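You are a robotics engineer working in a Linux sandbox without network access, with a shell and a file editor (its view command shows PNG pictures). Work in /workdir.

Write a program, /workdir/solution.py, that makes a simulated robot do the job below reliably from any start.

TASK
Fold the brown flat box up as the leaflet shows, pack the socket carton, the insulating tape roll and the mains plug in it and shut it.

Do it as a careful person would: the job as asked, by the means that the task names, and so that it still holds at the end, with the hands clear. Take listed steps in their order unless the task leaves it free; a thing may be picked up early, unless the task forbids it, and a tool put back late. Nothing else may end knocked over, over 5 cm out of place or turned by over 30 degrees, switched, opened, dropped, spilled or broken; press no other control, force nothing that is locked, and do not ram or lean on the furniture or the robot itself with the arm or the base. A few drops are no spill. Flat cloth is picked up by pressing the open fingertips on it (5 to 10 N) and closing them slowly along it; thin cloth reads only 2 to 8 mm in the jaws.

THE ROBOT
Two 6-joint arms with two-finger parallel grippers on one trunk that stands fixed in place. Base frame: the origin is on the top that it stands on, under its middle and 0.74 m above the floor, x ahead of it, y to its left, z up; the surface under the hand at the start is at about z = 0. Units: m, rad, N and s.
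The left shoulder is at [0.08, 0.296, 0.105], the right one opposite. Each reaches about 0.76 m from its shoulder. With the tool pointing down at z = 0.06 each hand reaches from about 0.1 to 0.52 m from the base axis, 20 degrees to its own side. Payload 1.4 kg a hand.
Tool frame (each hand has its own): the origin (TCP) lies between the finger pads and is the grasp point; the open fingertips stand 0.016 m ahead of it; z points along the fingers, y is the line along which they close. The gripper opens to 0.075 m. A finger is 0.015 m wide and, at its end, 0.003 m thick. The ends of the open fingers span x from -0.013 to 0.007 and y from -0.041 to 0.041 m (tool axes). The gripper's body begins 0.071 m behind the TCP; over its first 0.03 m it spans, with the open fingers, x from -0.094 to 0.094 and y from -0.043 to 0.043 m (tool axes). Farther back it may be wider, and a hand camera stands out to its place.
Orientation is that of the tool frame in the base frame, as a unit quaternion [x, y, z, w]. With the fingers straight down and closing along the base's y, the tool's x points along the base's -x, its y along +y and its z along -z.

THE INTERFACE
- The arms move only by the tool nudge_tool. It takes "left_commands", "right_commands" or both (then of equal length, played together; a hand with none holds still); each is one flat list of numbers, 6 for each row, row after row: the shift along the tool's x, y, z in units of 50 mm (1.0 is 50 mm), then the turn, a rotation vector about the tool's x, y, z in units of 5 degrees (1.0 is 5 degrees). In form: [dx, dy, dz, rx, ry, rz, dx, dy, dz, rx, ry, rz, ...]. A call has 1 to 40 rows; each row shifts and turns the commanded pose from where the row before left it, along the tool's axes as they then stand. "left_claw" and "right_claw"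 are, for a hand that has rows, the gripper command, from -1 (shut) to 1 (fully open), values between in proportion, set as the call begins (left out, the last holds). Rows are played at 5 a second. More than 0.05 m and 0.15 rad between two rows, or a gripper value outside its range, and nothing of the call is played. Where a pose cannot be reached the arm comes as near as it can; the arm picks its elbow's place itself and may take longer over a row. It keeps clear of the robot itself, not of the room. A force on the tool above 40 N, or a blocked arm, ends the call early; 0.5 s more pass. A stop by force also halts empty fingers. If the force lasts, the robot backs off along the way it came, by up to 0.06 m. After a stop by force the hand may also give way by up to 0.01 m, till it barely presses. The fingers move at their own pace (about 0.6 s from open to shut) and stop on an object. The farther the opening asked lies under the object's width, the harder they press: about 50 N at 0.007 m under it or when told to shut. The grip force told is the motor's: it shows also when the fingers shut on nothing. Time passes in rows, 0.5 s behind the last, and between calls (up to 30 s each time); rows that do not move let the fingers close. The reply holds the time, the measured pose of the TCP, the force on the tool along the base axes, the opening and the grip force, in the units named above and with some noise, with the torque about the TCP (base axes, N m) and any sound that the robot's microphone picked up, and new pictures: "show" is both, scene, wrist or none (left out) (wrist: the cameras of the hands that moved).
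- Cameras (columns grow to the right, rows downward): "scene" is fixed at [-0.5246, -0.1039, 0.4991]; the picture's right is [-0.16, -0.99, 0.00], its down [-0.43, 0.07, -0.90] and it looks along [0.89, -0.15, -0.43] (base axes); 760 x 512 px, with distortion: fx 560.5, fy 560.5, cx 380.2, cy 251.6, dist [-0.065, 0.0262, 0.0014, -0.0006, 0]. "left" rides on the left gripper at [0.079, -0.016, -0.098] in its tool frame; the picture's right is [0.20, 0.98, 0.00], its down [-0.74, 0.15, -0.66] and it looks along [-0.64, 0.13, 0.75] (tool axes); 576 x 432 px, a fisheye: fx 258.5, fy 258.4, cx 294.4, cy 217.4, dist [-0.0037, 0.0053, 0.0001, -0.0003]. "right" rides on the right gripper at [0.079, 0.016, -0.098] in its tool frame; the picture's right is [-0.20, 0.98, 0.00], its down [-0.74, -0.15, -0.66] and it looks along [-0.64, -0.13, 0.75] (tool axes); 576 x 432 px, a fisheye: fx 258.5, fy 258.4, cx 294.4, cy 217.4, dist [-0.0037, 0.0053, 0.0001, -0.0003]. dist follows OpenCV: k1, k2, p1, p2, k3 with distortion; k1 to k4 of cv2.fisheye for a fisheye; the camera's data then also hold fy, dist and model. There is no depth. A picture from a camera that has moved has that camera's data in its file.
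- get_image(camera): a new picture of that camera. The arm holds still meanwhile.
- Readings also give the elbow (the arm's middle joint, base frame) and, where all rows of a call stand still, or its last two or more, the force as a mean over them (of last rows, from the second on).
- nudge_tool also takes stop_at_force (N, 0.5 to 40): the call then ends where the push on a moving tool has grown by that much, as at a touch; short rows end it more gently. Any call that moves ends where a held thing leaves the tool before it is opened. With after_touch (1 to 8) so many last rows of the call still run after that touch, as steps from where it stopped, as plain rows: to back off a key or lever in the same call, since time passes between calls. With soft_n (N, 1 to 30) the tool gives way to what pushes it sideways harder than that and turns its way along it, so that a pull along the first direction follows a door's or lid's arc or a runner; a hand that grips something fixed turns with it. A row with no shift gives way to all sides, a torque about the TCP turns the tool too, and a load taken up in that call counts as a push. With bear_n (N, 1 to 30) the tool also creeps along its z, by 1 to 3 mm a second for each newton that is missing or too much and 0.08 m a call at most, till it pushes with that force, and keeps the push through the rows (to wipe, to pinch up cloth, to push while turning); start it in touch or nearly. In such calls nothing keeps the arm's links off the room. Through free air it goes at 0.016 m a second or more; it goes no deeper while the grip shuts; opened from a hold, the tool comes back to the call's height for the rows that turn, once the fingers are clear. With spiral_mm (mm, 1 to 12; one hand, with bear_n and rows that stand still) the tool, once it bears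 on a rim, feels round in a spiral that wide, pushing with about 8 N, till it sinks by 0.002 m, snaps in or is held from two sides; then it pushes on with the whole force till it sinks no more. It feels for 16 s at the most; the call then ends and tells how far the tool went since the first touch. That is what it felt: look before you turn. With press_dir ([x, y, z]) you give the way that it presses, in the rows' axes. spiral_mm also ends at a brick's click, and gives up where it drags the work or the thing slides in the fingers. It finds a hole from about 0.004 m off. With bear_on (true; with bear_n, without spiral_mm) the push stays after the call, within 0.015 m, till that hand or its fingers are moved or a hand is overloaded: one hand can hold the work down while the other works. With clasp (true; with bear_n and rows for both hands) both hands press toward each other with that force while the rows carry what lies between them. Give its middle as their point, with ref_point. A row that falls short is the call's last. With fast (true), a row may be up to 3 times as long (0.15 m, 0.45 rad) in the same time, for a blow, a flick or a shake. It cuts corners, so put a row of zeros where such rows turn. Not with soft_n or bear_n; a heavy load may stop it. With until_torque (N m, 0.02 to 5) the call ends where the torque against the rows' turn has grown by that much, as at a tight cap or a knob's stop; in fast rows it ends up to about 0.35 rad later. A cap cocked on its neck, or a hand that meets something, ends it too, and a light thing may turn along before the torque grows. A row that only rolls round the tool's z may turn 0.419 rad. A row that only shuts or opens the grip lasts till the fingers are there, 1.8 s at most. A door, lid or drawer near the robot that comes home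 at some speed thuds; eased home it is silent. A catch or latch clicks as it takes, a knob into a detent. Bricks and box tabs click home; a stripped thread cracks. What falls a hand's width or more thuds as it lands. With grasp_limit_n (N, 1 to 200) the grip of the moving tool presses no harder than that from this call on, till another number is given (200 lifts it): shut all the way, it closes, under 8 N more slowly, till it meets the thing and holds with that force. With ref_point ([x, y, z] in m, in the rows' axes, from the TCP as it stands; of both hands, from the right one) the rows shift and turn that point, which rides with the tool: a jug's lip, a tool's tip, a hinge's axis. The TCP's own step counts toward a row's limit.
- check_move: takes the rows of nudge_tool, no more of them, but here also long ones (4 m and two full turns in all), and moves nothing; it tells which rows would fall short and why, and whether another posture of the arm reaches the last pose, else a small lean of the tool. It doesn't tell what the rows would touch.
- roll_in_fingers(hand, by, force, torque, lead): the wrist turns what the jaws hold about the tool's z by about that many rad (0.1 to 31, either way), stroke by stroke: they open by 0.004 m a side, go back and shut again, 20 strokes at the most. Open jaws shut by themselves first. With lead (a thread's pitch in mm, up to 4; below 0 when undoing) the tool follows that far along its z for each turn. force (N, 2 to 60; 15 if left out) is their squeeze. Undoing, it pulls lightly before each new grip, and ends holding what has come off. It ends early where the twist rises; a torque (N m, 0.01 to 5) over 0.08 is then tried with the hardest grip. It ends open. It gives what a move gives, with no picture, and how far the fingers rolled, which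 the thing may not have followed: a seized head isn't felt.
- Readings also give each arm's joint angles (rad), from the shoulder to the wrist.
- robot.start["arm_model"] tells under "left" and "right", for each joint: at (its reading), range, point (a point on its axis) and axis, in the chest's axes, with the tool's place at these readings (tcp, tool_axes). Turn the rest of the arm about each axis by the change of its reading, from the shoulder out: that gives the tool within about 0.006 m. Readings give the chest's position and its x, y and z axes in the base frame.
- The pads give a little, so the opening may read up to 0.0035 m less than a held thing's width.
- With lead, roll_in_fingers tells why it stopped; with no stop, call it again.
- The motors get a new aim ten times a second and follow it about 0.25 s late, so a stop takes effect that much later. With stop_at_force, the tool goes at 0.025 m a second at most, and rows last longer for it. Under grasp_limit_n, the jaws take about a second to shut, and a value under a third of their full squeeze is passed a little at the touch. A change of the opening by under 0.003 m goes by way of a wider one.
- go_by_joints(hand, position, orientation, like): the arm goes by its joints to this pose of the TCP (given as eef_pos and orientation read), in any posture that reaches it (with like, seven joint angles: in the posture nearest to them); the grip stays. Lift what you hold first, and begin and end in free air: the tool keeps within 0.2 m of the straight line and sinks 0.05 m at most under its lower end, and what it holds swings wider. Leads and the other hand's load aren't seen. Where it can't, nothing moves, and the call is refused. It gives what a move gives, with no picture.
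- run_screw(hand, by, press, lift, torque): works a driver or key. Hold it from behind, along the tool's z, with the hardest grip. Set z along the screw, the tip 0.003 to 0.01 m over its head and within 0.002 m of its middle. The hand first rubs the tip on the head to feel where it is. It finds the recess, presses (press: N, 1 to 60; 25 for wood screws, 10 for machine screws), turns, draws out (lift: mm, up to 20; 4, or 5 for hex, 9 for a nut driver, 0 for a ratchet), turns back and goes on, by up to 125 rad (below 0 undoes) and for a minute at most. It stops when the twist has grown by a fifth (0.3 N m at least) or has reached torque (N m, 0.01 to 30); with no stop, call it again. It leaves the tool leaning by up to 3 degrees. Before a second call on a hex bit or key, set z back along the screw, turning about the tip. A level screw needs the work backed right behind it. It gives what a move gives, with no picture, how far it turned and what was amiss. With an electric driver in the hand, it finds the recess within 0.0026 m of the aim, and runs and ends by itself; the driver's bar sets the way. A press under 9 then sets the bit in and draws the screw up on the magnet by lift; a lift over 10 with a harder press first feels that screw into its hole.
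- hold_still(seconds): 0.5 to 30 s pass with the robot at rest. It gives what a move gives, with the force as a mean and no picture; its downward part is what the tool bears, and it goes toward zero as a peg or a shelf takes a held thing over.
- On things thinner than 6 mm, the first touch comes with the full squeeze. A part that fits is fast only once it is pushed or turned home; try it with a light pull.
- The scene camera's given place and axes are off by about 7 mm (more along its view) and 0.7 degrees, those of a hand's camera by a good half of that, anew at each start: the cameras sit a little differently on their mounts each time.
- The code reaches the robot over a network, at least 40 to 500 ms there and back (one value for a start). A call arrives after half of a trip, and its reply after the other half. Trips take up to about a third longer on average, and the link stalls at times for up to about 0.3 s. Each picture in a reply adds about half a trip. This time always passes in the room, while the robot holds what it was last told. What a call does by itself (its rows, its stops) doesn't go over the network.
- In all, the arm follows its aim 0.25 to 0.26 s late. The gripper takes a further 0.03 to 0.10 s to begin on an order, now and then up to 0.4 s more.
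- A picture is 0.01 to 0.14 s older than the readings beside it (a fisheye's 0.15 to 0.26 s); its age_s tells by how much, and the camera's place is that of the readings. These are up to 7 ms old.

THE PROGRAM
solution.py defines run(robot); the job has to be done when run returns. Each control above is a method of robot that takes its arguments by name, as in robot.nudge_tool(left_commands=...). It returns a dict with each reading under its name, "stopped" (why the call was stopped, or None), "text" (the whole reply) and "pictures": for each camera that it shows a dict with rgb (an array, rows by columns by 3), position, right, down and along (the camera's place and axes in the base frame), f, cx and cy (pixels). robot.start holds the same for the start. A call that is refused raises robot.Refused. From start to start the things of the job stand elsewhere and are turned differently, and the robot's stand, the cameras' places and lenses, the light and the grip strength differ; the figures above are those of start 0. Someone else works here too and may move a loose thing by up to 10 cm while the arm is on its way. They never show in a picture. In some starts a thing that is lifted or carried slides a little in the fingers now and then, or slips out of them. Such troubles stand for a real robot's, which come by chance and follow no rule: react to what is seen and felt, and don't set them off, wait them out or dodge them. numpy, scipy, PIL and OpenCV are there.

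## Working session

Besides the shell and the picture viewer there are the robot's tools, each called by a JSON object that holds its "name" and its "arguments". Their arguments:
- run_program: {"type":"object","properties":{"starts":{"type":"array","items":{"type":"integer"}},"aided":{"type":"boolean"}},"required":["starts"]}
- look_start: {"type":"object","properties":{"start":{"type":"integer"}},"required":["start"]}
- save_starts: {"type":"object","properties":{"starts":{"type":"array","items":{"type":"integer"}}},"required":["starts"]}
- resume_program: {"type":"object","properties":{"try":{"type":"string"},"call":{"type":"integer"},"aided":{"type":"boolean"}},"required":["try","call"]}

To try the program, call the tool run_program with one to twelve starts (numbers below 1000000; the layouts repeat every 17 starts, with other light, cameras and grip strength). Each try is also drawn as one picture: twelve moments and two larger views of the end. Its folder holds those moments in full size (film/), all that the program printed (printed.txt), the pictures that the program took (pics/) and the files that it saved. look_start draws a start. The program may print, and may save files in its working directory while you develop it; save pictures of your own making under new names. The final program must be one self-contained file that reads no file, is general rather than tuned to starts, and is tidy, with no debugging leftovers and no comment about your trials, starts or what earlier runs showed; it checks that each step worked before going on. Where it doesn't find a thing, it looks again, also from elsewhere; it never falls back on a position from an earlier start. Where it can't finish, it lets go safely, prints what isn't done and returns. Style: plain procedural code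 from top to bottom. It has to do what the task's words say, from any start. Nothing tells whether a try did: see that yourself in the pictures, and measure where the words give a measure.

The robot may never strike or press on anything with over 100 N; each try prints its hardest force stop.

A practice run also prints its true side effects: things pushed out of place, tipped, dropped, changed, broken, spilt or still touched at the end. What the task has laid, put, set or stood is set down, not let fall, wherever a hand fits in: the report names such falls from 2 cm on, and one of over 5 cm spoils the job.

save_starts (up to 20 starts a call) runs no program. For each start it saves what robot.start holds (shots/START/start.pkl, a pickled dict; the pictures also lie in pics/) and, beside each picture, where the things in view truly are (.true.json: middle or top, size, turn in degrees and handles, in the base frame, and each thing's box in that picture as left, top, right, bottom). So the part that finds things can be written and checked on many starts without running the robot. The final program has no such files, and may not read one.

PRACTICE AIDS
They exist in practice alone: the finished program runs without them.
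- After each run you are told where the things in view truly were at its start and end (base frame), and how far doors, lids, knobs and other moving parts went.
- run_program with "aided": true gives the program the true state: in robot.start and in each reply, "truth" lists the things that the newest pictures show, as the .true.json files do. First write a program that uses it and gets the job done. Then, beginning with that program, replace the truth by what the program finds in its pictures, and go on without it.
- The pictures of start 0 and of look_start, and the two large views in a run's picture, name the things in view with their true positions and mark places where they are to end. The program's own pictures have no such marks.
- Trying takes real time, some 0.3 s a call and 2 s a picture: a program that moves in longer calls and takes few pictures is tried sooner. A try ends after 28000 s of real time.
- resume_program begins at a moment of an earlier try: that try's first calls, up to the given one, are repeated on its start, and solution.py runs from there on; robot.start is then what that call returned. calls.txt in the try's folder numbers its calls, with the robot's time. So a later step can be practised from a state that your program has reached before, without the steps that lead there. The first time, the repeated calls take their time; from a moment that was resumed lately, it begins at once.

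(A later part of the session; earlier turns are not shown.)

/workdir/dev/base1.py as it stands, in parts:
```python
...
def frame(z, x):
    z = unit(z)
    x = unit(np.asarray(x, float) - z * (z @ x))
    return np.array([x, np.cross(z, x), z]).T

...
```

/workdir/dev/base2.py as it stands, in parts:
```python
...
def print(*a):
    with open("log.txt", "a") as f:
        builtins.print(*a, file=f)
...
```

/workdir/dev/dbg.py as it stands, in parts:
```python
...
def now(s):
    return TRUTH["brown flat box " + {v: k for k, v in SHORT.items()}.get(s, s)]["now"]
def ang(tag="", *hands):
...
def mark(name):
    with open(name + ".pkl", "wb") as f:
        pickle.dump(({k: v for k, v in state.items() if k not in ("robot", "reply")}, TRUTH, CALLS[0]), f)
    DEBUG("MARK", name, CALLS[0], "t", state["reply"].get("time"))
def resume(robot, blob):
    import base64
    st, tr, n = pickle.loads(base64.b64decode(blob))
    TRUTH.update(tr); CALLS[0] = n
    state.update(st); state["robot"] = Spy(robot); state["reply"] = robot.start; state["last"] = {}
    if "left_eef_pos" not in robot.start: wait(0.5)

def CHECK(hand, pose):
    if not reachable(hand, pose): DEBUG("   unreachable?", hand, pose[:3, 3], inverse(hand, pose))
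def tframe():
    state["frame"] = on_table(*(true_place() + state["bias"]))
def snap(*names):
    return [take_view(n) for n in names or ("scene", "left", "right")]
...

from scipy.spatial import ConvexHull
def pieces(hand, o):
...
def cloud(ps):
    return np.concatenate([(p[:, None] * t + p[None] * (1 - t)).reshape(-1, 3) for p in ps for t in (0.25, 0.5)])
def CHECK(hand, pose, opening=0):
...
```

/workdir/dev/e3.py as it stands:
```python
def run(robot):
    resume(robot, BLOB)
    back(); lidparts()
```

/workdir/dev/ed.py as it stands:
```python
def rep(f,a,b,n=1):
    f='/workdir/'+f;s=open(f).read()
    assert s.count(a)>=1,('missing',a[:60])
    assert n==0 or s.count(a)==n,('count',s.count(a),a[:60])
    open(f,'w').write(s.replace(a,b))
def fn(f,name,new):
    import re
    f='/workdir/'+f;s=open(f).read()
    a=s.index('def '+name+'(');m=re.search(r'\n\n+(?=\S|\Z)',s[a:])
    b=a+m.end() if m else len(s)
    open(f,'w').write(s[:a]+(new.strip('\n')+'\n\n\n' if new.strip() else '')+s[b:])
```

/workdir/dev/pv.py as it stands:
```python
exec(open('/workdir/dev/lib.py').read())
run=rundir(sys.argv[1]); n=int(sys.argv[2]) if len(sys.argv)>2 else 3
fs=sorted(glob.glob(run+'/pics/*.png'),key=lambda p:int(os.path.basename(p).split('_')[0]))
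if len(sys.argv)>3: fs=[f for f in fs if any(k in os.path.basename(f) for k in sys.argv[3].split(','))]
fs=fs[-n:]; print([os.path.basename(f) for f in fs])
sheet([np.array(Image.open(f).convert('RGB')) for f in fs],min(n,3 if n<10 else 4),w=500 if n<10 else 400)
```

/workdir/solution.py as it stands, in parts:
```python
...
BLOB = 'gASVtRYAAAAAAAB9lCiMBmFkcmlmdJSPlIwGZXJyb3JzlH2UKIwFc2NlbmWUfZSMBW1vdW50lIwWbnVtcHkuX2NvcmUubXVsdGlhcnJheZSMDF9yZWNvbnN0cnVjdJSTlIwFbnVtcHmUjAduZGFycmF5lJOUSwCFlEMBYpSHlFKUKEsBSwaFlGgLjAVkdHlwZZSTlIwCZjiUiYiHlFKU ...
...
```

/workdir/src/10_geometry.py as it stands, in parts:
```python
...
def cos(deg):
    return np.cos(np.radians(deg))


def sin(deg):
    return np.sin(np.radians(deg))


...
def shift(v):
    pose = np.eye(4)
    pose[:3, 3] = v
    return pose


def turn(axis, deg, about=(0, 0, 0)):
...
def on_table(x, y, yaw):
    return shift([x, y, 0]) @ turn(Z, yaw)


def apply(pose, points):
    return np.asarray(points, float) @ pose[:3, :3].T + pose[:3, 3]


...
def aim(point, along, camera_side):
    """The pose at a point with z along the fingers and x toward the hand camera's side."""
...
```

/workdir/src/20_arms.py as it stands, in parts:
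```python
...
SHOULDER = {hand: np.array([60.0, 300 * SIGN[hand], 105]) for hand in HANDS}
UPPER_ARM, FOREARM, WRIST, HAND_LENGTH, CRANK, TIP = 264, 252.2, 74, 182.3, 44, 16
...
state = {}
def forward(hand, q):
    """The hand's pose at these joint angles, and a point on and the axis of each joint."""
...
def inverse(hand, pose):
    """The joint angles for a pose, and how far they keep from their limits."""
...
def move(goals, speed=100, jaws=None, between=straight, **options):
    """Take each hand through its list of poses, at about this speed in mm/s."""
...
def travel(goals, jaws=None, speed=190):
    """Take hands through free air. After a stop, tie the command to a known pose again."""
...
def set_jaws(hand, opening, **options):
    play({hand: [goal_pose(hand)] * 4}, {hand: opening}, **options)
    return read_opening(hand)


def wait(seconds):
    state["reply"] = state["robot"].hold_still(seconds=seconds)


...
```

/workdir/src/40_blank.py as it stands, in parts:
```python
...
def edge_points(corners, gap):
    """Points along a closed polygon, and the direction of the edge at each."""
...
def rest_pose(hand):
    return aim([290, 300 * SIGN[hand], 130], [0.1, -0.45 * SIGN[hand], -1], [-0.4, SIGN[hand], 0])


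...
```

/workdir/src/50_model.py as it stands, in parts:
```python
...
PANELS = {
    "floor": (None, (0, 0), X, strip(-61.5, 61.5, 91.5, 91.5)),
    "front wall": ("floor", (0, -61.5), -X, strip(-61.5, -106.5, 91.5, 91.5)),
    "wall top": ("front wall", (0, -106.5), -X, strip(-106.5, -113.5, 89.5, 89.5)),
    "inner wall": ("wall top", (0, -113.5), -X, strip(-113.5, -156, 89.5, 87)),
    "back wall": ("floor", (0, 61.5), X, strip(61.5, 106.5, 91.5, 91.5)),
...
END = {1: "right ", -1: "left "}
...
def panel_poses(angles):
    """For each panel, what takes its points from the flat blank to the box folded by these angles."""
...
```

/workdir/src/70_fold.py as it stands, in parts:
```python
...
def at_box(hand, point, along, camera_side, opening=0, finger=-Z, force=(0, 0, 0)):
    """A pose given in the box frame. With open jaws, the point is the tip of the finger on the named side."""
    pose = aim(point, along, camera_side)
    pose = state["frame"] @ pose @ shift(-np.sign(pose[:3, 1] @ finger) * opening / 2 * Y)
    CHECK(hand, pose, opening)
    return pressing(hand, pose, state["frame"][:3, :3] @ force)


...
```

{"name": "resume_program", "arguments": {"try": "037_start2", "call": 208, "aided": true}}

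```text
start 2: the program ran to its end; ended at 449 s after 58 calls; force stops 0; side effects: none; picture: runs/038_start2/film.png
truly, at the start (base frame, m): brown flat box middle [0.275, -0.038, 0.002], turned 93.0 degrees; socket carton middle [0.197, -0.431, 0.013], turned -90.0 degrees; brown flat box inside top [0.273, -0.038, 0.003], turned 93.0 degrees; insulating tape roll middle [0.09, 0.14, 0.009], turned -172.0 degrees; mains plug middle [0.232, 0.222, 0.01], turned 81.0 degrees; brown flat box left front ear middle [0.367, -0.147, 0.002], turned to -0.0 degrees (shut 90.0, open 0.0); brown flat box left side middle [0.28, -0.152, 0.002], turned to 0.0 degrees (shut 90.0, open 0.0); brown flat box right front ear middle [0.356, 0.081, 0.002], turned to -0.0 degrees (shut 90.0, open 0.0); brown flat box left back ear middle [0.197, -0.155, 0.002], turned to 0.0 degrees (shut 90.0, open 0.0); brown flat box right side middle [0.269, 0.076, 0.002], turned to 0.0 degrees (shut 90.0, open 0.0); brown flat box wall top middle [0.385, -0.032, 0.002], turned to -0.0 degrees (shut 90.0, open 0.0); brown flat box inner wall middle [0.41, -0.031, 0.002], turned to -0.0 degrees (shut 90.0, open 0.0); brown flat box front wall middle [0.359, -0.033, 0.002], turned to -0.0 degrees (shut 90.0, open 0.0); brown flat box right back ear middle [0.186, 0.072, 0.002], turned to 0.0 degrees (shut 90.0, open 0.0); brown flat box left lid wing middle [0.114, -0.149, 0.002], turned to 0.0 degrees (shut 90.0, open 0.0); brown flat box back wall middle [0.191, -0.042, 0.002], turned to -0.0 degrees (shut 90.0, open 0.0)
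truly, at the end (base frame, m): brown flat box middle [0.277, -0.101, 0.034], turned -1.0 degrees; socket carton middle [0.197, -0.431, 0.013], turned -90.0 degrees; brown flat box inside top [0.277, -0.099, 0.034], turned -1.0 degrees; insulating tape roll middle [0.098, 0.199, 0.009], turned -125.0 degrees; mains plug middle [0.267, 0.191, 0.01], turned 89.0 degrees; brown flat box front wall middle [0.276, -0.142, 0.086], turned to 89.4 degrees (shut 90.0, open 0.0); brown flat box inner wall middle [0.276, -0.135, 0.083], turned to 95.0 degrees (shut 90.0, open 0.0); brown flat box wall top middle [0.276, -0.127, 0.103], turned to 84.1 degrees (shut 90.0, open 0.0); brown flat box lid flap middle [0.281, 0.128, 0.002], turned to 1.4 degrees (shut 90.0, open 0.0); brown flat box right side middle [0.369, -0.091, 0.053], turned to 88.9 degrees (shut 90.0, open 0.0); brown flat box left side middle [0.185, -0.087, 0.053], turned to 88.9 degrees (shut 90.0, open 0.0); brown flat box lid middle [0.28, 0.053, 0.002], turned to -0.0 degrees (shut 90.0, open 0.0); brown flat box right lid wing middle [0.377, 0.054, 0.014], turned to 51.5 degrees (shut 90.0, open 0.0); brown flat box right back ear middle [0.344, -0.04, 0.022], turned to 87.9 degrees (shut 90.0, open 0.0); brown flat box left back ear middle [0.211, -0.037, 0.022], turned to 87.1 degrees (shut 90.0, open 0.0); brown flat box left lid wing middle [0.176, 0.058, 0.002], turned to 1.2 degrees (shut 90.0, open 0.0)
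truly, parts that move: brown flat box left front ear turns from 90 (shut) to 0 (open) degrees: -0 at the start, -0 to 89.9 on the way, 89.6 at the end; brown flat box left side turns from 90 (shut) to 0 (open) degrees: 0 at the start, 0 to 89 on the way, 88.9 at the end; brown flat box right front ear turns from 90 (shut) to 0 (open) degrees: -0 at the start, -0 to -0 on the way, -0 at the end; brown flat box left back ear turns from 90 (shut) to 0 (open) degrees: 0 at the start, 0 to 89.2 on the way, 87.1 at the end; brown flat box right side turns from 90 (shut) to 0 (open) degrees: 0 at the start, 0 to 89 on the way, 88.9 at the end; brown flat box wall top turns from 90 (shut) to 0 (open) degrees: -0 at the start, -0 to 85.3 on the way, 84.1 at the end; brown flat box inner wall turns from 90 (shut) to 0 (open) degrees: -0 at the start, -0 to 106.4 on the way, 95 at the end; brown flat box front wall turns from 90 (shut) to 0 (open) degrees: -0 at the start, -0 to 90.5 on the way, 89.4 at the end
```

```bash
cd /workdir; ./lg; python3 dev/pv.py 038 9
```

```text
== 038_start2
211 grip r[-20 -59 14.7] F[1 1 0] o8.5 | Ls=89 Rs=89 Lf=90 Rf=90? Lb=87 Rb=88 fw=90 wt=85 iw=96 ([0.282, -0.037, 0.002], 0.0, 0)
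212 tilt r[-20 -61 14.9] F[-2 1 1] o8.5 |  ([0.277, -0.11, 0.009], 0.0, 7)
214 under l[-9 244 7.0] F[6 6 0] o0.1 |  
215 down l[-11 241 21.8] F[0 1 -2] o0.1 | lid=5 ([0.278, -0.11, 0.002], 0.0, 1)
216 20 l[-11 231 57.7] F[0 2 -5] o0.1 | lid=10 fl=2 ([0.278, -0.11, 0.003], 0.0, 1)
217 40 l[-10 201 110.6] F[-1 -0 -5] o0.1 | bw=27 lid=13 
218 60 l[-11 156 149.1] F[-3 3 -4] o0.1 | bw=46 
219 80 l[-12 98 174.1] F[4 0 1] o0.1 | bw=68 
220 97 l[-12 45 177.7] F[-3 3 -1] o0.1 | Lb=89 bw=86 lid=11 
221 rel l[-12 257 111.7] F[-3 -3 -2] o0.1 | bw=36 lid=1 ([0.278, -0.11, 0.002], 0.0, 0)
227 done |  ([0.278, -0.109, 0.002], 0.0, 0)
MARK back 227 t 383.7
229 tipped r[2 156 28.1] F[2 2 2] o0.0 | Lb=87 bw=32 ([0.278, -0.106, 0.02], 0.0, 17)
230 under l[115 194 3.0] F[3 2 2] o0.1 |  
231 flat r[2 154 -3.7] F[-2 -3 24] o0.0 | Rw=28 ([0.277, -0.101, 0.034], -1.0, 32)
233 35 l[115 193 5.0] F[5 1 -7] o0.1 |  
234 65 l[112 193 9.8] F[13 2 -9] o0.1 | Rw=40 
235 95 l[107 193 14.5] F[12 3 -4] o0.1 | Rw=58 
236 130 l[96 194 16.8] F[8 4 0] o0.1 | Rw=86 
237 170 l[92 192 8.9] F[6 5 2] o0.1 | Rw=101 
238 rel l[107 220 57.6] F[-5 -3 -2] o0.1 | Rw=52 
   ? left [-115.  278.   53.] unreachable [-0.14 -0.28  2.64  0.98  0.61 -0.24]
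   ? left [-115.  278.    5.] unreachable [-0.14 -0.09  2.75  0.69  0.61 -0.24]
   ! 240 [('left hand out of reach, approached as far as the arm can', "row 10 (row 10: the arm would meet the robot's body; short by 0.007 m and 0.0 rad)")]
240 under l[-72 266 54.6] F[3 0 -0] o0.1 |  
241 flat r[-3 155 -2.9] F[0 -2 24] o0.0 |  
243 35 l[-103 188 25.0] F[2 3 2] o0.1 |  
244 65 l[-92 187 29.3] F[1 2 -5] o0.1 |  
245 95 l[-78 186 29.5] F[-5 -2 1] o0.1 |  
246 130 l[-62 191 20.6] F[-4 -1 3] o0.1 |  
247 170 l[-52 191 3.3] F[-2 2 3] o0.1 |  
   ? left [-108.  220.   61.] unreachable [ 0.24 -0.44  2.71  0.53  0.64  0.42]
248 rel l[-111 221 58.8] F[-0 -3 -4] o0.1 |  
250 under l[-4 247 10.2] F[3 4 5] o0.1 |  
251 flat r[-1 154 -3.1] F[-2 -2 24] o0.0 |  
253 35 l[-6 238 26.8] F[0 0 -1] o0.1 |  
254 65 l[-7 228 37.7] F[1 1 -1] o0.1 |  
255 95 l[-6 216 36.9] F[3 2 -1] o0.1 |  
256 130 l[-7 206 22.4] F[2 2 -0] o0.1 |  
257 170 l[-6 196 3.0] F[-5 4 5] o0.1 |  
258 rel l[-7 270 62.1] F[-4 -5 -3] o0.1 |  
266 done |  
MARK parts 266 t 449.0
['270_scene.png', '271_left.png', '272_right.png', '277_left.png', '288_left.png', '299_left.png', '311_scene.png', '312_left.png', '313_right.png']
```

View /workdir/v/a.png

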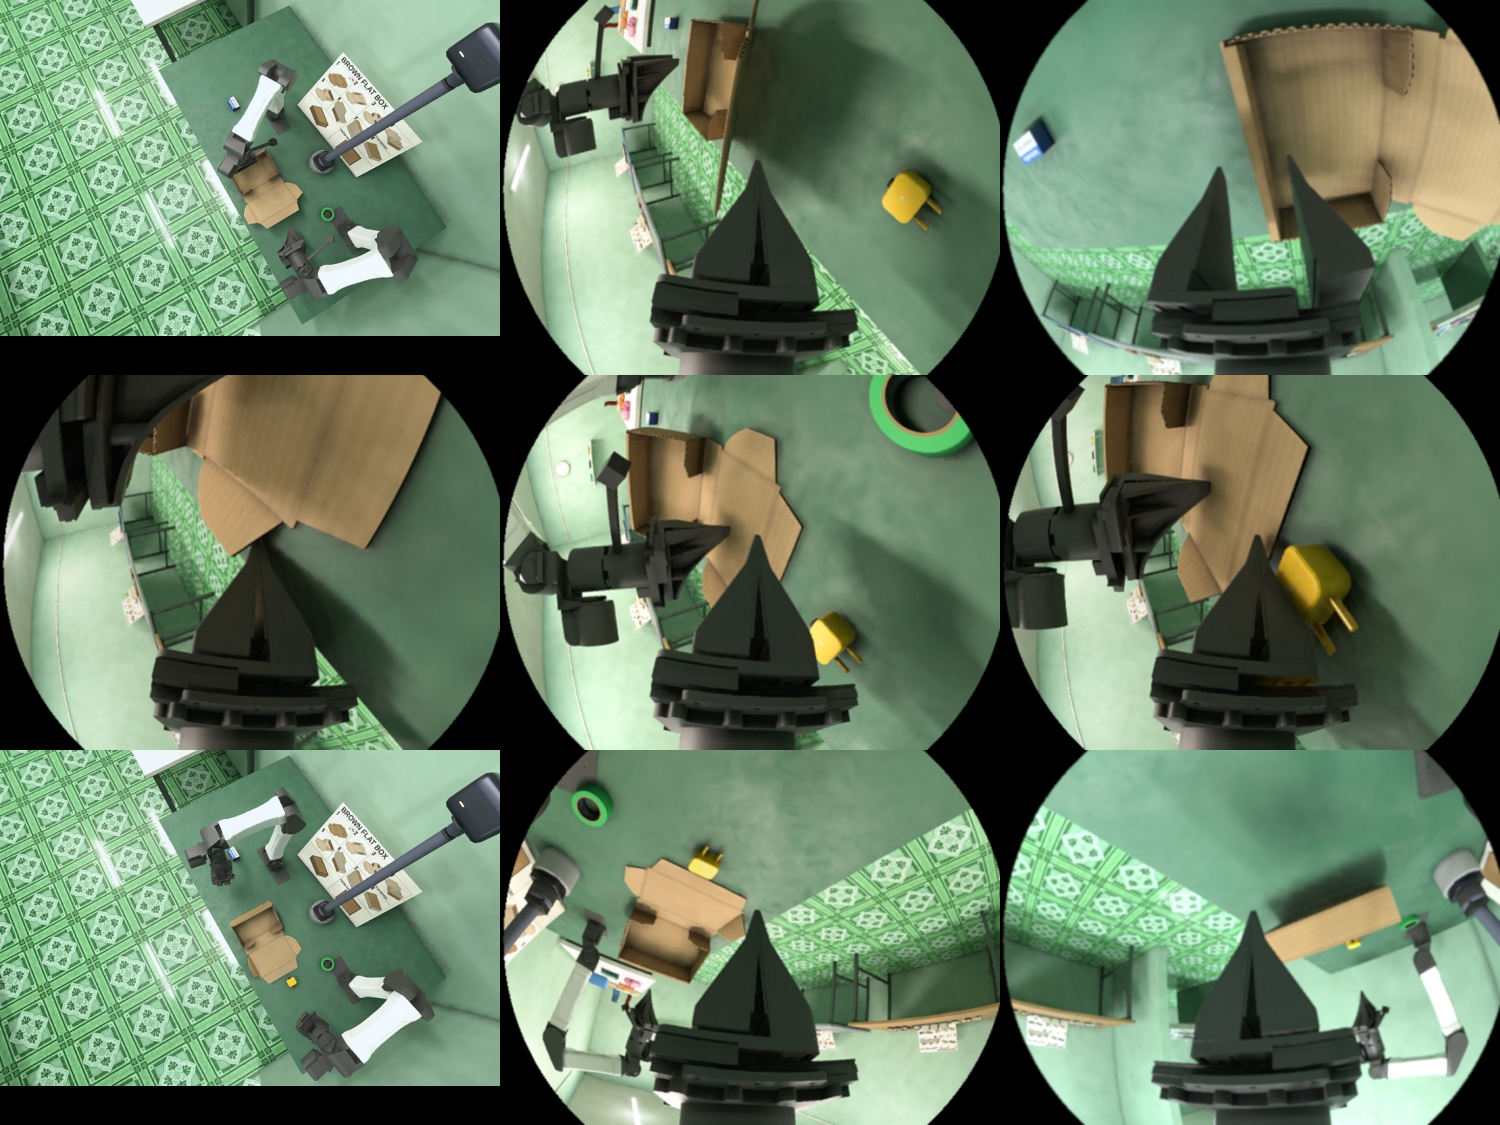

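```bash
cd /workdir/dev; cat > clear.py <<'E'
exec(open('/workdir/dev/lib.py').read())
s=open('/workdir/dev/dbg.py').read()
exec(s[s.index('from scipy.spatial import ConvexHull'):s.rindex('def CHECK')])
import functools
from matplotlib.path import Path
E
python3 -c "import matplotlib" 2>&1; sed -i '$d' clear.py; cat >> clear.py <<'E'
@functools.lru_cache(None)
def eqs(hand,o): return [ConvexHull(p).equations for p in pieces(hand,o)]
@functools.lru_cache(None)
def cl(hand,o): return cloud(pieces(hand,o))
def dist(hand,pose,o,P):
    Q=apply(inv(pose),P)
    return min((Q@e[:,:3].T+e[:,3]).max(1).min() for e in eqs(hand,o))
PTS={}
for n,(_,_,_,c) in PANELS.items():
    c=np.array(c,np.float32);g=np.mgrid[c[:,0].min():c[:,0].max():6,c[:,1].min():c[:,1].max():6].reshape(2,-1).T
    g=g[[cv2.pointPolygonTest(c,(float(x),float(y)),False)>=0 for x,y in g]]
    g=np.r_[g,edge_points(c,3)[0],c];PTS[n]=np.c_[g,np.full(len(g),1.5)]
def boxpts(frame,angles,skip=()):
    P=panel_poses(angles);return np.concatenate([apply(frame@P[n],PTS[n]) for n in PANELS if n not in skip])
TRAY={n:90 for n in PANELS if n not in("floor","back wall","lid","flap","left wing","right wing")}
def margin(hand,pose):
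    q,m=inverse(hand,pose)
    c=apply(pose,[[0,0,0],[95,0,-120],[-90,0,-80],[-CRANK,0,-HAND_LENGTH]])[:,:2]
    pts=forward(hand,q)[1][:,:2]
    seg=np.concatenate([a+(b-a)*np.linspace(0,1,12)[:,None] for a,b in zip(pts,pts[1:])])
    return m,min(norm(c-SHOULDER[hand][:2],axis=1).min(),norm(c,axis=1).min(),norm(seg,axis=1).min()+15)
E
cat > t5.py <<'E'
exec(open('clear.py').read())
def wing_pose(s,frame,bw,a,tau,cam,r=27,y=183):
    n=END[s]+'wing';P=frame@panel_poses({'back wall':bw,n:a})[n]
    return P@aim([s*(86+r),y,1.5],[-s*sin(tau),-cos(tau),0],cam*s*X)
for cam in(-1,1):
  for tau in(0,15,30,45):
    print(cam,tau,[round(dist('left',wing_pose(1,np.eye(4),60,a,tau,cam),3,boxpts(np.eye(4),dict(TRAY,**{'back wall':60}),['right wing']))-1.5) for a in(110,120,130,140,150,160)])
for s in(1,-1):
  res=[]
  for cam,tau in((-1,0),(-1,20),(1,45)):
    for yaw in range(-40,71,10):
      for bw in(30,45,60,75):
        for cx,cy in((270,-130),(290,-70),(290,0),(240,-100)):
          F=on_table(cx,cy,yaw)
          ms=np.array([margin('left',wing_pose(s,F,bw,a,tau,cam)) for a in(0,50,100,150)]+[margin('right',F@aim([-20,-58,14],-Z,-X))]).min(0)
          res.append((round(min(ms[0],(ms[1]-95)/200),2),cam,tau,yaw,bw,cx,cy))
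  res.sort(reverse=True);print(s);print(res[:14]);print([r for r in res if r[3]==0][:3])
E
python3 t5.py
```

```text
Traceback (most recent call last):
  File "<string>", line 1, in <module>
    import matplotlib
ModuleNotFoundError: No module named 'matplotlib'
-1 0 [2, -4, -5, -5, -8, -11]
-1 15 [12, 8, 1, -6, -10, -15]
-1 30 [12, 10, 8, 2, -6, -16]
-1 45 [12, 10, 8, 6, -1, -11]
1 0 [-11, -10, -10, -9, -10, -9]
1 15 [-10, -11, -11, -10, -10, -11]
1 30 [1, -2, -5, -7, -10, -13]
1 45 [15, 11, 7, 0, -8, -17]
1
[(np.float64(0.53), -1, 0, 30, 60, 290, -70), (np.float64(0.51), -1, 0, 20, 60, 290, -70), (np.float64(0.51), -1, 0, 20, 45, 290, -70), (np.float64(0.5), -1, 0, 40, 60, 290, -70), (np.float64(0.47), -1, 20, 30, 45, 290, -70), (np.float64(0.47), -1, 20, 20, 45, 290, -70), (np.float64(0.42), -1, 0, 20, 60, 290, 0), (np.float64(0.4), -1, 0, 50, 75, 290, 0), (np.float64(0.4), -1, 0, 40, 75, 290, 0), (np.float64(0.4), -1, 0, 30, 45, 290, -70), (np.float64(0.39), -1, 0, 50, 60, 290, -70), (np.float64(0.39), -1, 0, 30, 60, 290, 0), (np.float64(0.38), -1, 20, 10, 30, 290, -70), (np.float64(0.38), -1, 0, 50, 75, 290, -70)]
[(np.float64(0.31), -1, 0, 0, 60, 240, -100), (np.float64(0.29), -1, 20, 0, 30, 240, -100), (np.float64(0.26), -1, 20, 0, 30, 270, -130)]
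-1
[(np.float64(0.14), -1, 0, 10, 60, 290, 0), (np.float64(0.1), -1, 20, -10, 45, 270, -130), (np.float64(0.1), -1, 0, 0, 60, 290, -70), (np.float64(0.09), -1, 20, 0, 45, 290, -70), (np.float64(0.08), -1, 20, 10, 60, 290, 0), (np.float64(0.08), -1, 0, 10, 45, 290, -70), (np.float64(0.07), -1, 0, 0, 75, 290, 0), (np.float64(0.05), -1, 0, 10, 75, 290, 0), (np.float64(0.04), -1, 0, 0, 30, 270, -130), (np.float64(0.03), -1, 20, 0, 60, 290, 0), (np.float64(0.03), -1, 20, -10, 60, 290, -70), (np.float64(0.02), -1, 20, 10, 30, 290, -70), (np.float64(0.02), -1, 20, 0, 60, 290, -70), (np.float64(0.02), -1, 0, 0, 45, 270, -130)]
[(np.float64(0.1), -1, 0, 0, 60, 290, -70), (np.float64(0.09), -1, 20, 0, 45, 290, -70), (np.float64(0.07), -1, 0, 0, 75, 290, 0)]
```

```bash
cd /workdir/dev; cat > t5.py <<'E'
exec(open('clear.py').read())
def wing_pose(s,frame,bw,a,tau,cam=-1,r=27,y=183):
    n=END[s]+'wing';P=frame@panel_poses({'back wall':bw,n:a})[n]
    return P@aim([s*(86+r),y,1.5],[-s*sin(tau),-cos(tau),0],cam*s*X)
def flap_pose(frame,bw,a,tau):
    P=frame@panel_poses({'back wall':bw,'flap':a})['flap']
    return P@aim([-10,238,1.5],[sin(tau),-cos(tau),0],-X)
def sc(F,poses):
    ms=np.array([margin('left',p) for p in poses]+[margin('right',F@aim([-20,-58,14],-Z,-X))]).min(0)
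    return float(round(min(ms[0],(ms[1]-95)/200),2))
for s in(1,-1):
  res=[]
  for tau in(25,):
    for yaw in range(-20,51,10):
      for bw in(30,45,60,75):
        for cx in (290,320,345):
         for cy in (-130,-70,0):
          F=on_table(cx,cy,yaw)
          res.append((sc(F,[wing_pose(s,F,bw,a,tau) for a in(0,50,100,150)]),yaw,bw,cx,cy))
  res.sort(reverse=True);print(s);print(res[:14]);print([r for r in res if r[1]==10][:6])
res=[]
for tau in(0,20,35):
  for yaw in range(-40,21,10):
    for cx in (230,260,290,320):
      for cy in (-190,-130,-70,0):
          F=on_table(cx,cy,yaw)
          res.append((sc(F,[flap_pose(F,bw,a,tau) for bw,a in((40,0),(25,60),(8,100),(3,130))]),tau,yaw,cx,cy))
res.sort(reverse=True);print(res[:12])
for y in(-20,-10,0,10):print([r for r in res if r[2]==y][:4])
E
python3 t5.py
```

```text
1
[(0.48, 30, 30, 345, -130), (0.46, 40, 45, 345, -70), (0.46, 40, 45, 345, -130), (0.46, 30, 45, 320, -130), (0.45, 30, 45, 345, -130), (0.45, 30, 45, 320, -70), (0.44, 30, 30, 345, -70), (0.44, 20, 30, 345, -130), (0.44, 20, 30, 320, -130), (0.42, 40, 30, 345, -70), (0.42, 20, 30, 345, -70), (0.41, 30, 45, 345, -70), (0.41, 30, 45, 290, -70), (0.41, 30, 30, 320, -70)]
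[(0.31, 10, 30, 320, -130), (0.31, 10, 30, 290, -130), (0.19, 10, 30, 345, -130), (0.18, 10, 30, 290, -70), (0.16, 10, 45, 290, -130), (0.13, 10, 45, 290, -70)]
-1
[(0.18, 0, 45, 345, -70), (0.14, 0, 45, 345, -130), (0.14, 0, 45, 320, -70), (0.14, -10, 45, 290, -130), (0.13, 10, 60, 345, 0), (0.13, 10, 60, 320, 0), (0.1, 0, 45, 290, -70), (0.07, 20, 45, 345, 0), (0.07, 10, 45, 345, -70), (0.06, 0, 60, 320, -70), (0.05, 20, 30, 345, 0), (0.05, 10, 60, 290, 0), (0.05, 0, 60, 320, 0), (0.05, 0, 60, 290, 0)]
[(0.13, 10, 60, 345, 0), (0.13, 10, 60, 320, 0), (0.07, 10, 45, 345, -70), (0.05, 10, 60, 290, 0), (0.03, 10, 45, 290, 0), (0.02, 10, 60, 345, -70)]
[(0.61, 35, -40, 320, -130), (0.6, 35, -30, 320, -130), (0.58, 35, -20, 320, -70), (0.58, 20, -20, 320, -70), (0.56, 20, -30, 320, -130), (0.54, 35, -20, 320, -130), (0.54, 35, -30, 290, -130), (0.54, 20, -30, 290, -130), (0.53, 35, -30, 320, -70), (0.52, 35, -40, 320, -70), (0.49, 35, -40, 320, -190), (0.49, 35, -40, 290, -130)]
[(0.58, 35, -20, 320, -70), (0.58, 20, -20, 320, -70), (0.54, 35, -20, 320, -130), (0.48, 35, -20, 320, 0)]
[(0.48, 35, -10, 320, -130), (0.46, 35, -10, 320, -70), (0.4, 20, -10, 320, -70), (0.38, 35, -10, 290, -130)]
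[(0.39, 35, 0, 320, -70), (0.31, 35, 0, 290, -70), (0.23, 35, 0, 320, -130), (0.2, 20, 0, 320, -70)]
[(0.18, 35, 10, 320, -70), (0.13, 35, 10, 320, 0), (0.08, 35, 10, 290, -70), (0.05, 20, 10, 320, 0)]
```

```bash
cd /workdir/dev; python3 - <<'E'
from ed import *
fn('dev/steps.py','lidparts','''def fgrip(z, tilt=0, f=0):
    T = turn(X, tilt, (0, -63, 0))
    return at_box("right", apply(T, [-20, -58, z]), -T[:3, 2], -X, force=-f * Z)

def shove(place):
    state["frame"] = on_table(*place)
    move({"right": [fgrip(15), fgrip(14, 0, 8)]}, 60); ang("shoved", "right"); tframe()

def lidparts():
    hand, holder = "left", "right"
    travel({holder: [fgrip(65)], hand: [rest_pose(hand)]}, {holder: 40, hand: 36})
    move({holder: [fgrip(14)]}); set_jaws(holder, 0); ang("grip", holder)
    for name, place, point, along, cam, path in (
            ("right wing", (320, -70, 28), [113, 183, 1.5], [-sin(25), -cos(25), 0], -X, ((45, 50), (45, 100), (45, 150))),
            ("left wing", (325, -70, 0), [-113, 183, 1.5], [sin(25), -cos(25), 0], X, ((45, 50), (45, 100), (45, 150))),
            ("flap", (325, -70, -5), [10, 238, 1.5], [sin(30), -cos(30), 0], -X, ((28, 45), (12, 90), (3, 140)))):
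        shove(place)
        def tip(bw, a, back=0):
            P = panel_poses({"back wall": bw, name: a})[name]
            return at_box(hand, apply(P, point - back * np.array(along)), P[:3, :3] @ along, P[:3, :3] @ cam)
        b0 = now("bw") + 0.7 * now("lid")
        travel({hand: [shift(40 * Z) @ tip(b0, 0, 60), tip(b0, 0, 50)]}, {hand: 36})
        snap("left")
        move({hand: [tip(b0, 0)]}); set_jaws(hand, 0); ang("pinch", hand, holder)
        for p in path:
            move({hand: [tip(*p)]}, 60); ang(str(p), hand)
        wait(6); ang("held")
        move({hand: [tip(b0, 110), tip(b0, 75)]}, 60); set_jaws(hand, 24); ang("open", hand)
        move({hand: [tip(b0, 75, 60)]}); ang("rel", hand)
        travel({hand: [shift(50 * Z) @ rest_pose(hand)]})
    snap(); ang("done"); tframe()
    mark("parts")
''')
open('e3.py','w').write('''def run(robot):
    resume(robot, BLOB)
    lidparts()
''')
E
cd ..; ./mk dev/e3.py runs/038_start2/back.pkl
```

```text
(no output)
```

{"name": "resume_program", "arguments": {"try": "038_start2", "call": 227, "aided": true}}

```text
start 2: the program crashed; ended at 419 s after 17 calls; force stops 0; side effects: spares box front is still touched; spares box inner is still touched; picture: runs/039_start2/film.png
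truly, at the start (base frame, m): brown flat box middle [0.275, -0.038, 0.002], turned 93.0 degrees; socket carton middle [0.197, -0.431, 0.013], turned -90.0 degrees; brown flat box inside top [0.273, -0.038, 0.003], turned 93.0 degrees; insulating tape roll middle [0.09, 0.14, 0.009], turned -172.0 degrees; mains plug middle [0.232, 0.222, 0.01], turned 81.0 degrees; brown flat box left front ear middle [0.367, -0.147, 0.002], turned to -0.0 degrees (shut 90.0, open 0.0); brown flat box left side middle [0.28, -0.152, 0.002], turned to 0.0 degrees (shut 90.0, open 0.0); brown flat box right front ear middle [0.356, 0.081, 0.002], turned to -0.0 degrees (shut 90.0, open 0.0); brown flat box left back ear middle [0.197, -0.155, 0.002], turned to 0.0 degrees (shut 90.0, open 0.0); brown flat box right side middle [0.269, 0.076, 0.002], turned to 0.0 degrees (shut 90.0, open 0.0); brown flat box wall top middle [0.385, -0.032, 0.002], turned to -0.0 degrees (shut 90.0, open 0.0); brown flat box inner wall middle [0.41, -0.031, 0.002], turned to -0.0 degrees (shut 90.0, open 0.0); brown flat box front wall middle [0.359, -0.033, 0.002], turned to -0.0 degrees (shut 90.0, open 0.0); brown flat box right back ear middle [0.186, 0.072, 0.002], turned to 0.0 degrees (shut 90.0, open 0.0); brown flat box left lid wing middle [0.114, -0.149, 0.002], turned to 0.0 degrees (shut 90.0, open 0.0); brown flat box back wall middle [0.191, -0.042, 0.002], turned to -0.0 degrees (shut 90.0, open 0.0)
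truly, at the end (base frame, m): brown flat box middle [0.319, -0.07, 0.002], turned 27.0 degrees; socket carton middle [0.197, -0.431, 0.013], turned -90.0 degrees; brown flat box inside top [0.318, -0.069, 0.003], turned 27.0 degrees; insulating tape roll middle [0.098, 0.199, 0.009], turned -125.0 degrees; mains plug middle [0.268, 0.225, 0.01], turned 90.0 degrees; brown flat box inner wall middle [0.344, -0.12, 0.025], turned to 96.5 degrees (shut 90.0, open 0.0); brown flat box front wall middle [0.347, -0.125, 0.024], turned to 89.5 degrees (shut 90.0, open 0.0); brown flat box wall top middle [0.345, -0.122, 0.047], turned to 84.1 degrees (shut 90.0, open 0.0); brown flat box left front ear middle [0.289, -0.151, 0.025], turned to 89.6 degrees (shut 90.0, open 0.0); brown flat box left side middle [0.237, -0.112, 0.024], turned to 88.9 degrees (shut 90.0, open 0.0); brown flat box right side middle [0.401, -0.029, 0.024], turned to 88.9 degrees (shut 90.0, open 0.0); brown flat box left back ear middle [0.233, -0.047, 0.024], turned to 87.6 degrees (shut 90.0, open 0.0); brown flat box back wall middle [0.283, 0.002, 0.014], turned to 34.4 degrees (shut 90.0, open 0.0); brown flat box right back ear middle [0.352, 0.012, 0.024], turned to 88.4 degrees (shut 90.0, open 0.0); brown flat box lid middle [0.253, 0.06, 0.058], turned to -1.0 degrees (shut 90.0, open 0.0); brown flat box lid flap middle [0.225, 0.116, 0.099], turned to -0.6 degrees (shut 90.0, open 0.0)
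truly, parts that move: brown flat box left front ear turns from 90 (shut) to 0 (open) degrees: -0 at the start, -0 to 89.6 on the way, 89.6 at the end; brown flat box left side turns from 90 (shut) to 0 (open) degrees: 0 at the start, 0 to 89 on the way, 88.9 at the end; brown flat box right front ear turns from 90 (shut) to 0 (open) degrees: -0 at the start, -0 to -0 on the way, -0 at the end; brown flat box left back ear turns from 90 (shut) to 0 (open) degrees: 0 at the start, 0 to 89.2 on the way, 87.6 at the end; brown flat box right side turns from 90 (shut) to 0 (open) degrees: 0 at the start, 0 to 89 on the way, 88.9 at the end; brown flat box wall top turns from 90 (shut) to 0 (open) degrees: -0 at the start, -0 to 85.3 on the way, 84.1 at the end; brown flat box inner wall turns from 90 (shut) to 0 (open) degrees: -0 at the start, -0 to 96.5 on the way, 96.5 at the end; brown flat box front wall turns from 90 (shut) to 0 (open) degrees: -0 at the start, -0 to 90.5 on the way, 89.5 at the end
Traceback (most recent call last):
  File "solution.py", line 782, in run
    lidparts()
    ~~~~~~~~^^
  File "solution.py", line 774, in lidparts
    travel({hand: [shift(50 * Z) @ rest_pose(hand)]})
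    ~~~~~~^^^^^^^^^^^^^^^^^^^^^^^^^^^^^^^^^^^^^^^^^^^
  File "solution.py", line 225, in travel
    state["reply"] = state["robot"].go_by_joints(
                     ~~~~~~~~~~~~~~~~~~~~~~~~~~~^
  File "solution.py", line 553, in call
    r = getattr(self.r, name)(**kw)
Refused: it found no way there; nothing moved
```

```bash
cd /workdir; ./lg; python3 dev/pv.py 039 6
```

```text
== 039_start2
230 grip r[-20 -58 15.8] F[1 1 -0] o8.5 | Ls=89 Rs=89 Lf=90 Rf=90? Lb=88 Rb=88 fw=90 wt=84 iw=96 bw=34 ([0.278, -0.107, 0.002], 0.0, 0)
231 shoved r[-22 -58 15.3] F[-1 -1 7] o8.5 |  ([0.319, -0.071, 0.002], 27.0, 0)
235 pinch l[112 163 67.8] F[2 0 0] o1.9 r[-20 -58 15.3] F[-3 0 7] o8.5 |  
236 (45, 50) l[104 134 99.6] F[-1 1 -1] o1.9 | lid=3 Rw=48 ([0.319, -0.07, 0.002], 27.0, 0)
237 (45, 100) l[82 129 104.3] F[-1 0 -2] o1.9 | Rw=99 
238 (45, 150) l[63 138 95.7] F[2 -5 4] o1.9 | bw=42 Rw=149 
239 held |  
241 open l[93 148 90.8] F[-2 2 -1] o24.2 | lid=-1 Rw=76 
242 rel l[98 177 137.6] F[-1 0 -2] o24.2 | bw=34 
   ! 243 [('left hand out of reach, approached as far as the arm can', 'row 6 (row 6: joint 4 at its end (1 is at the shoulder); short by 0.005 m and 0.017 rad)')]
['274_right.png', '281_left.png']
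```

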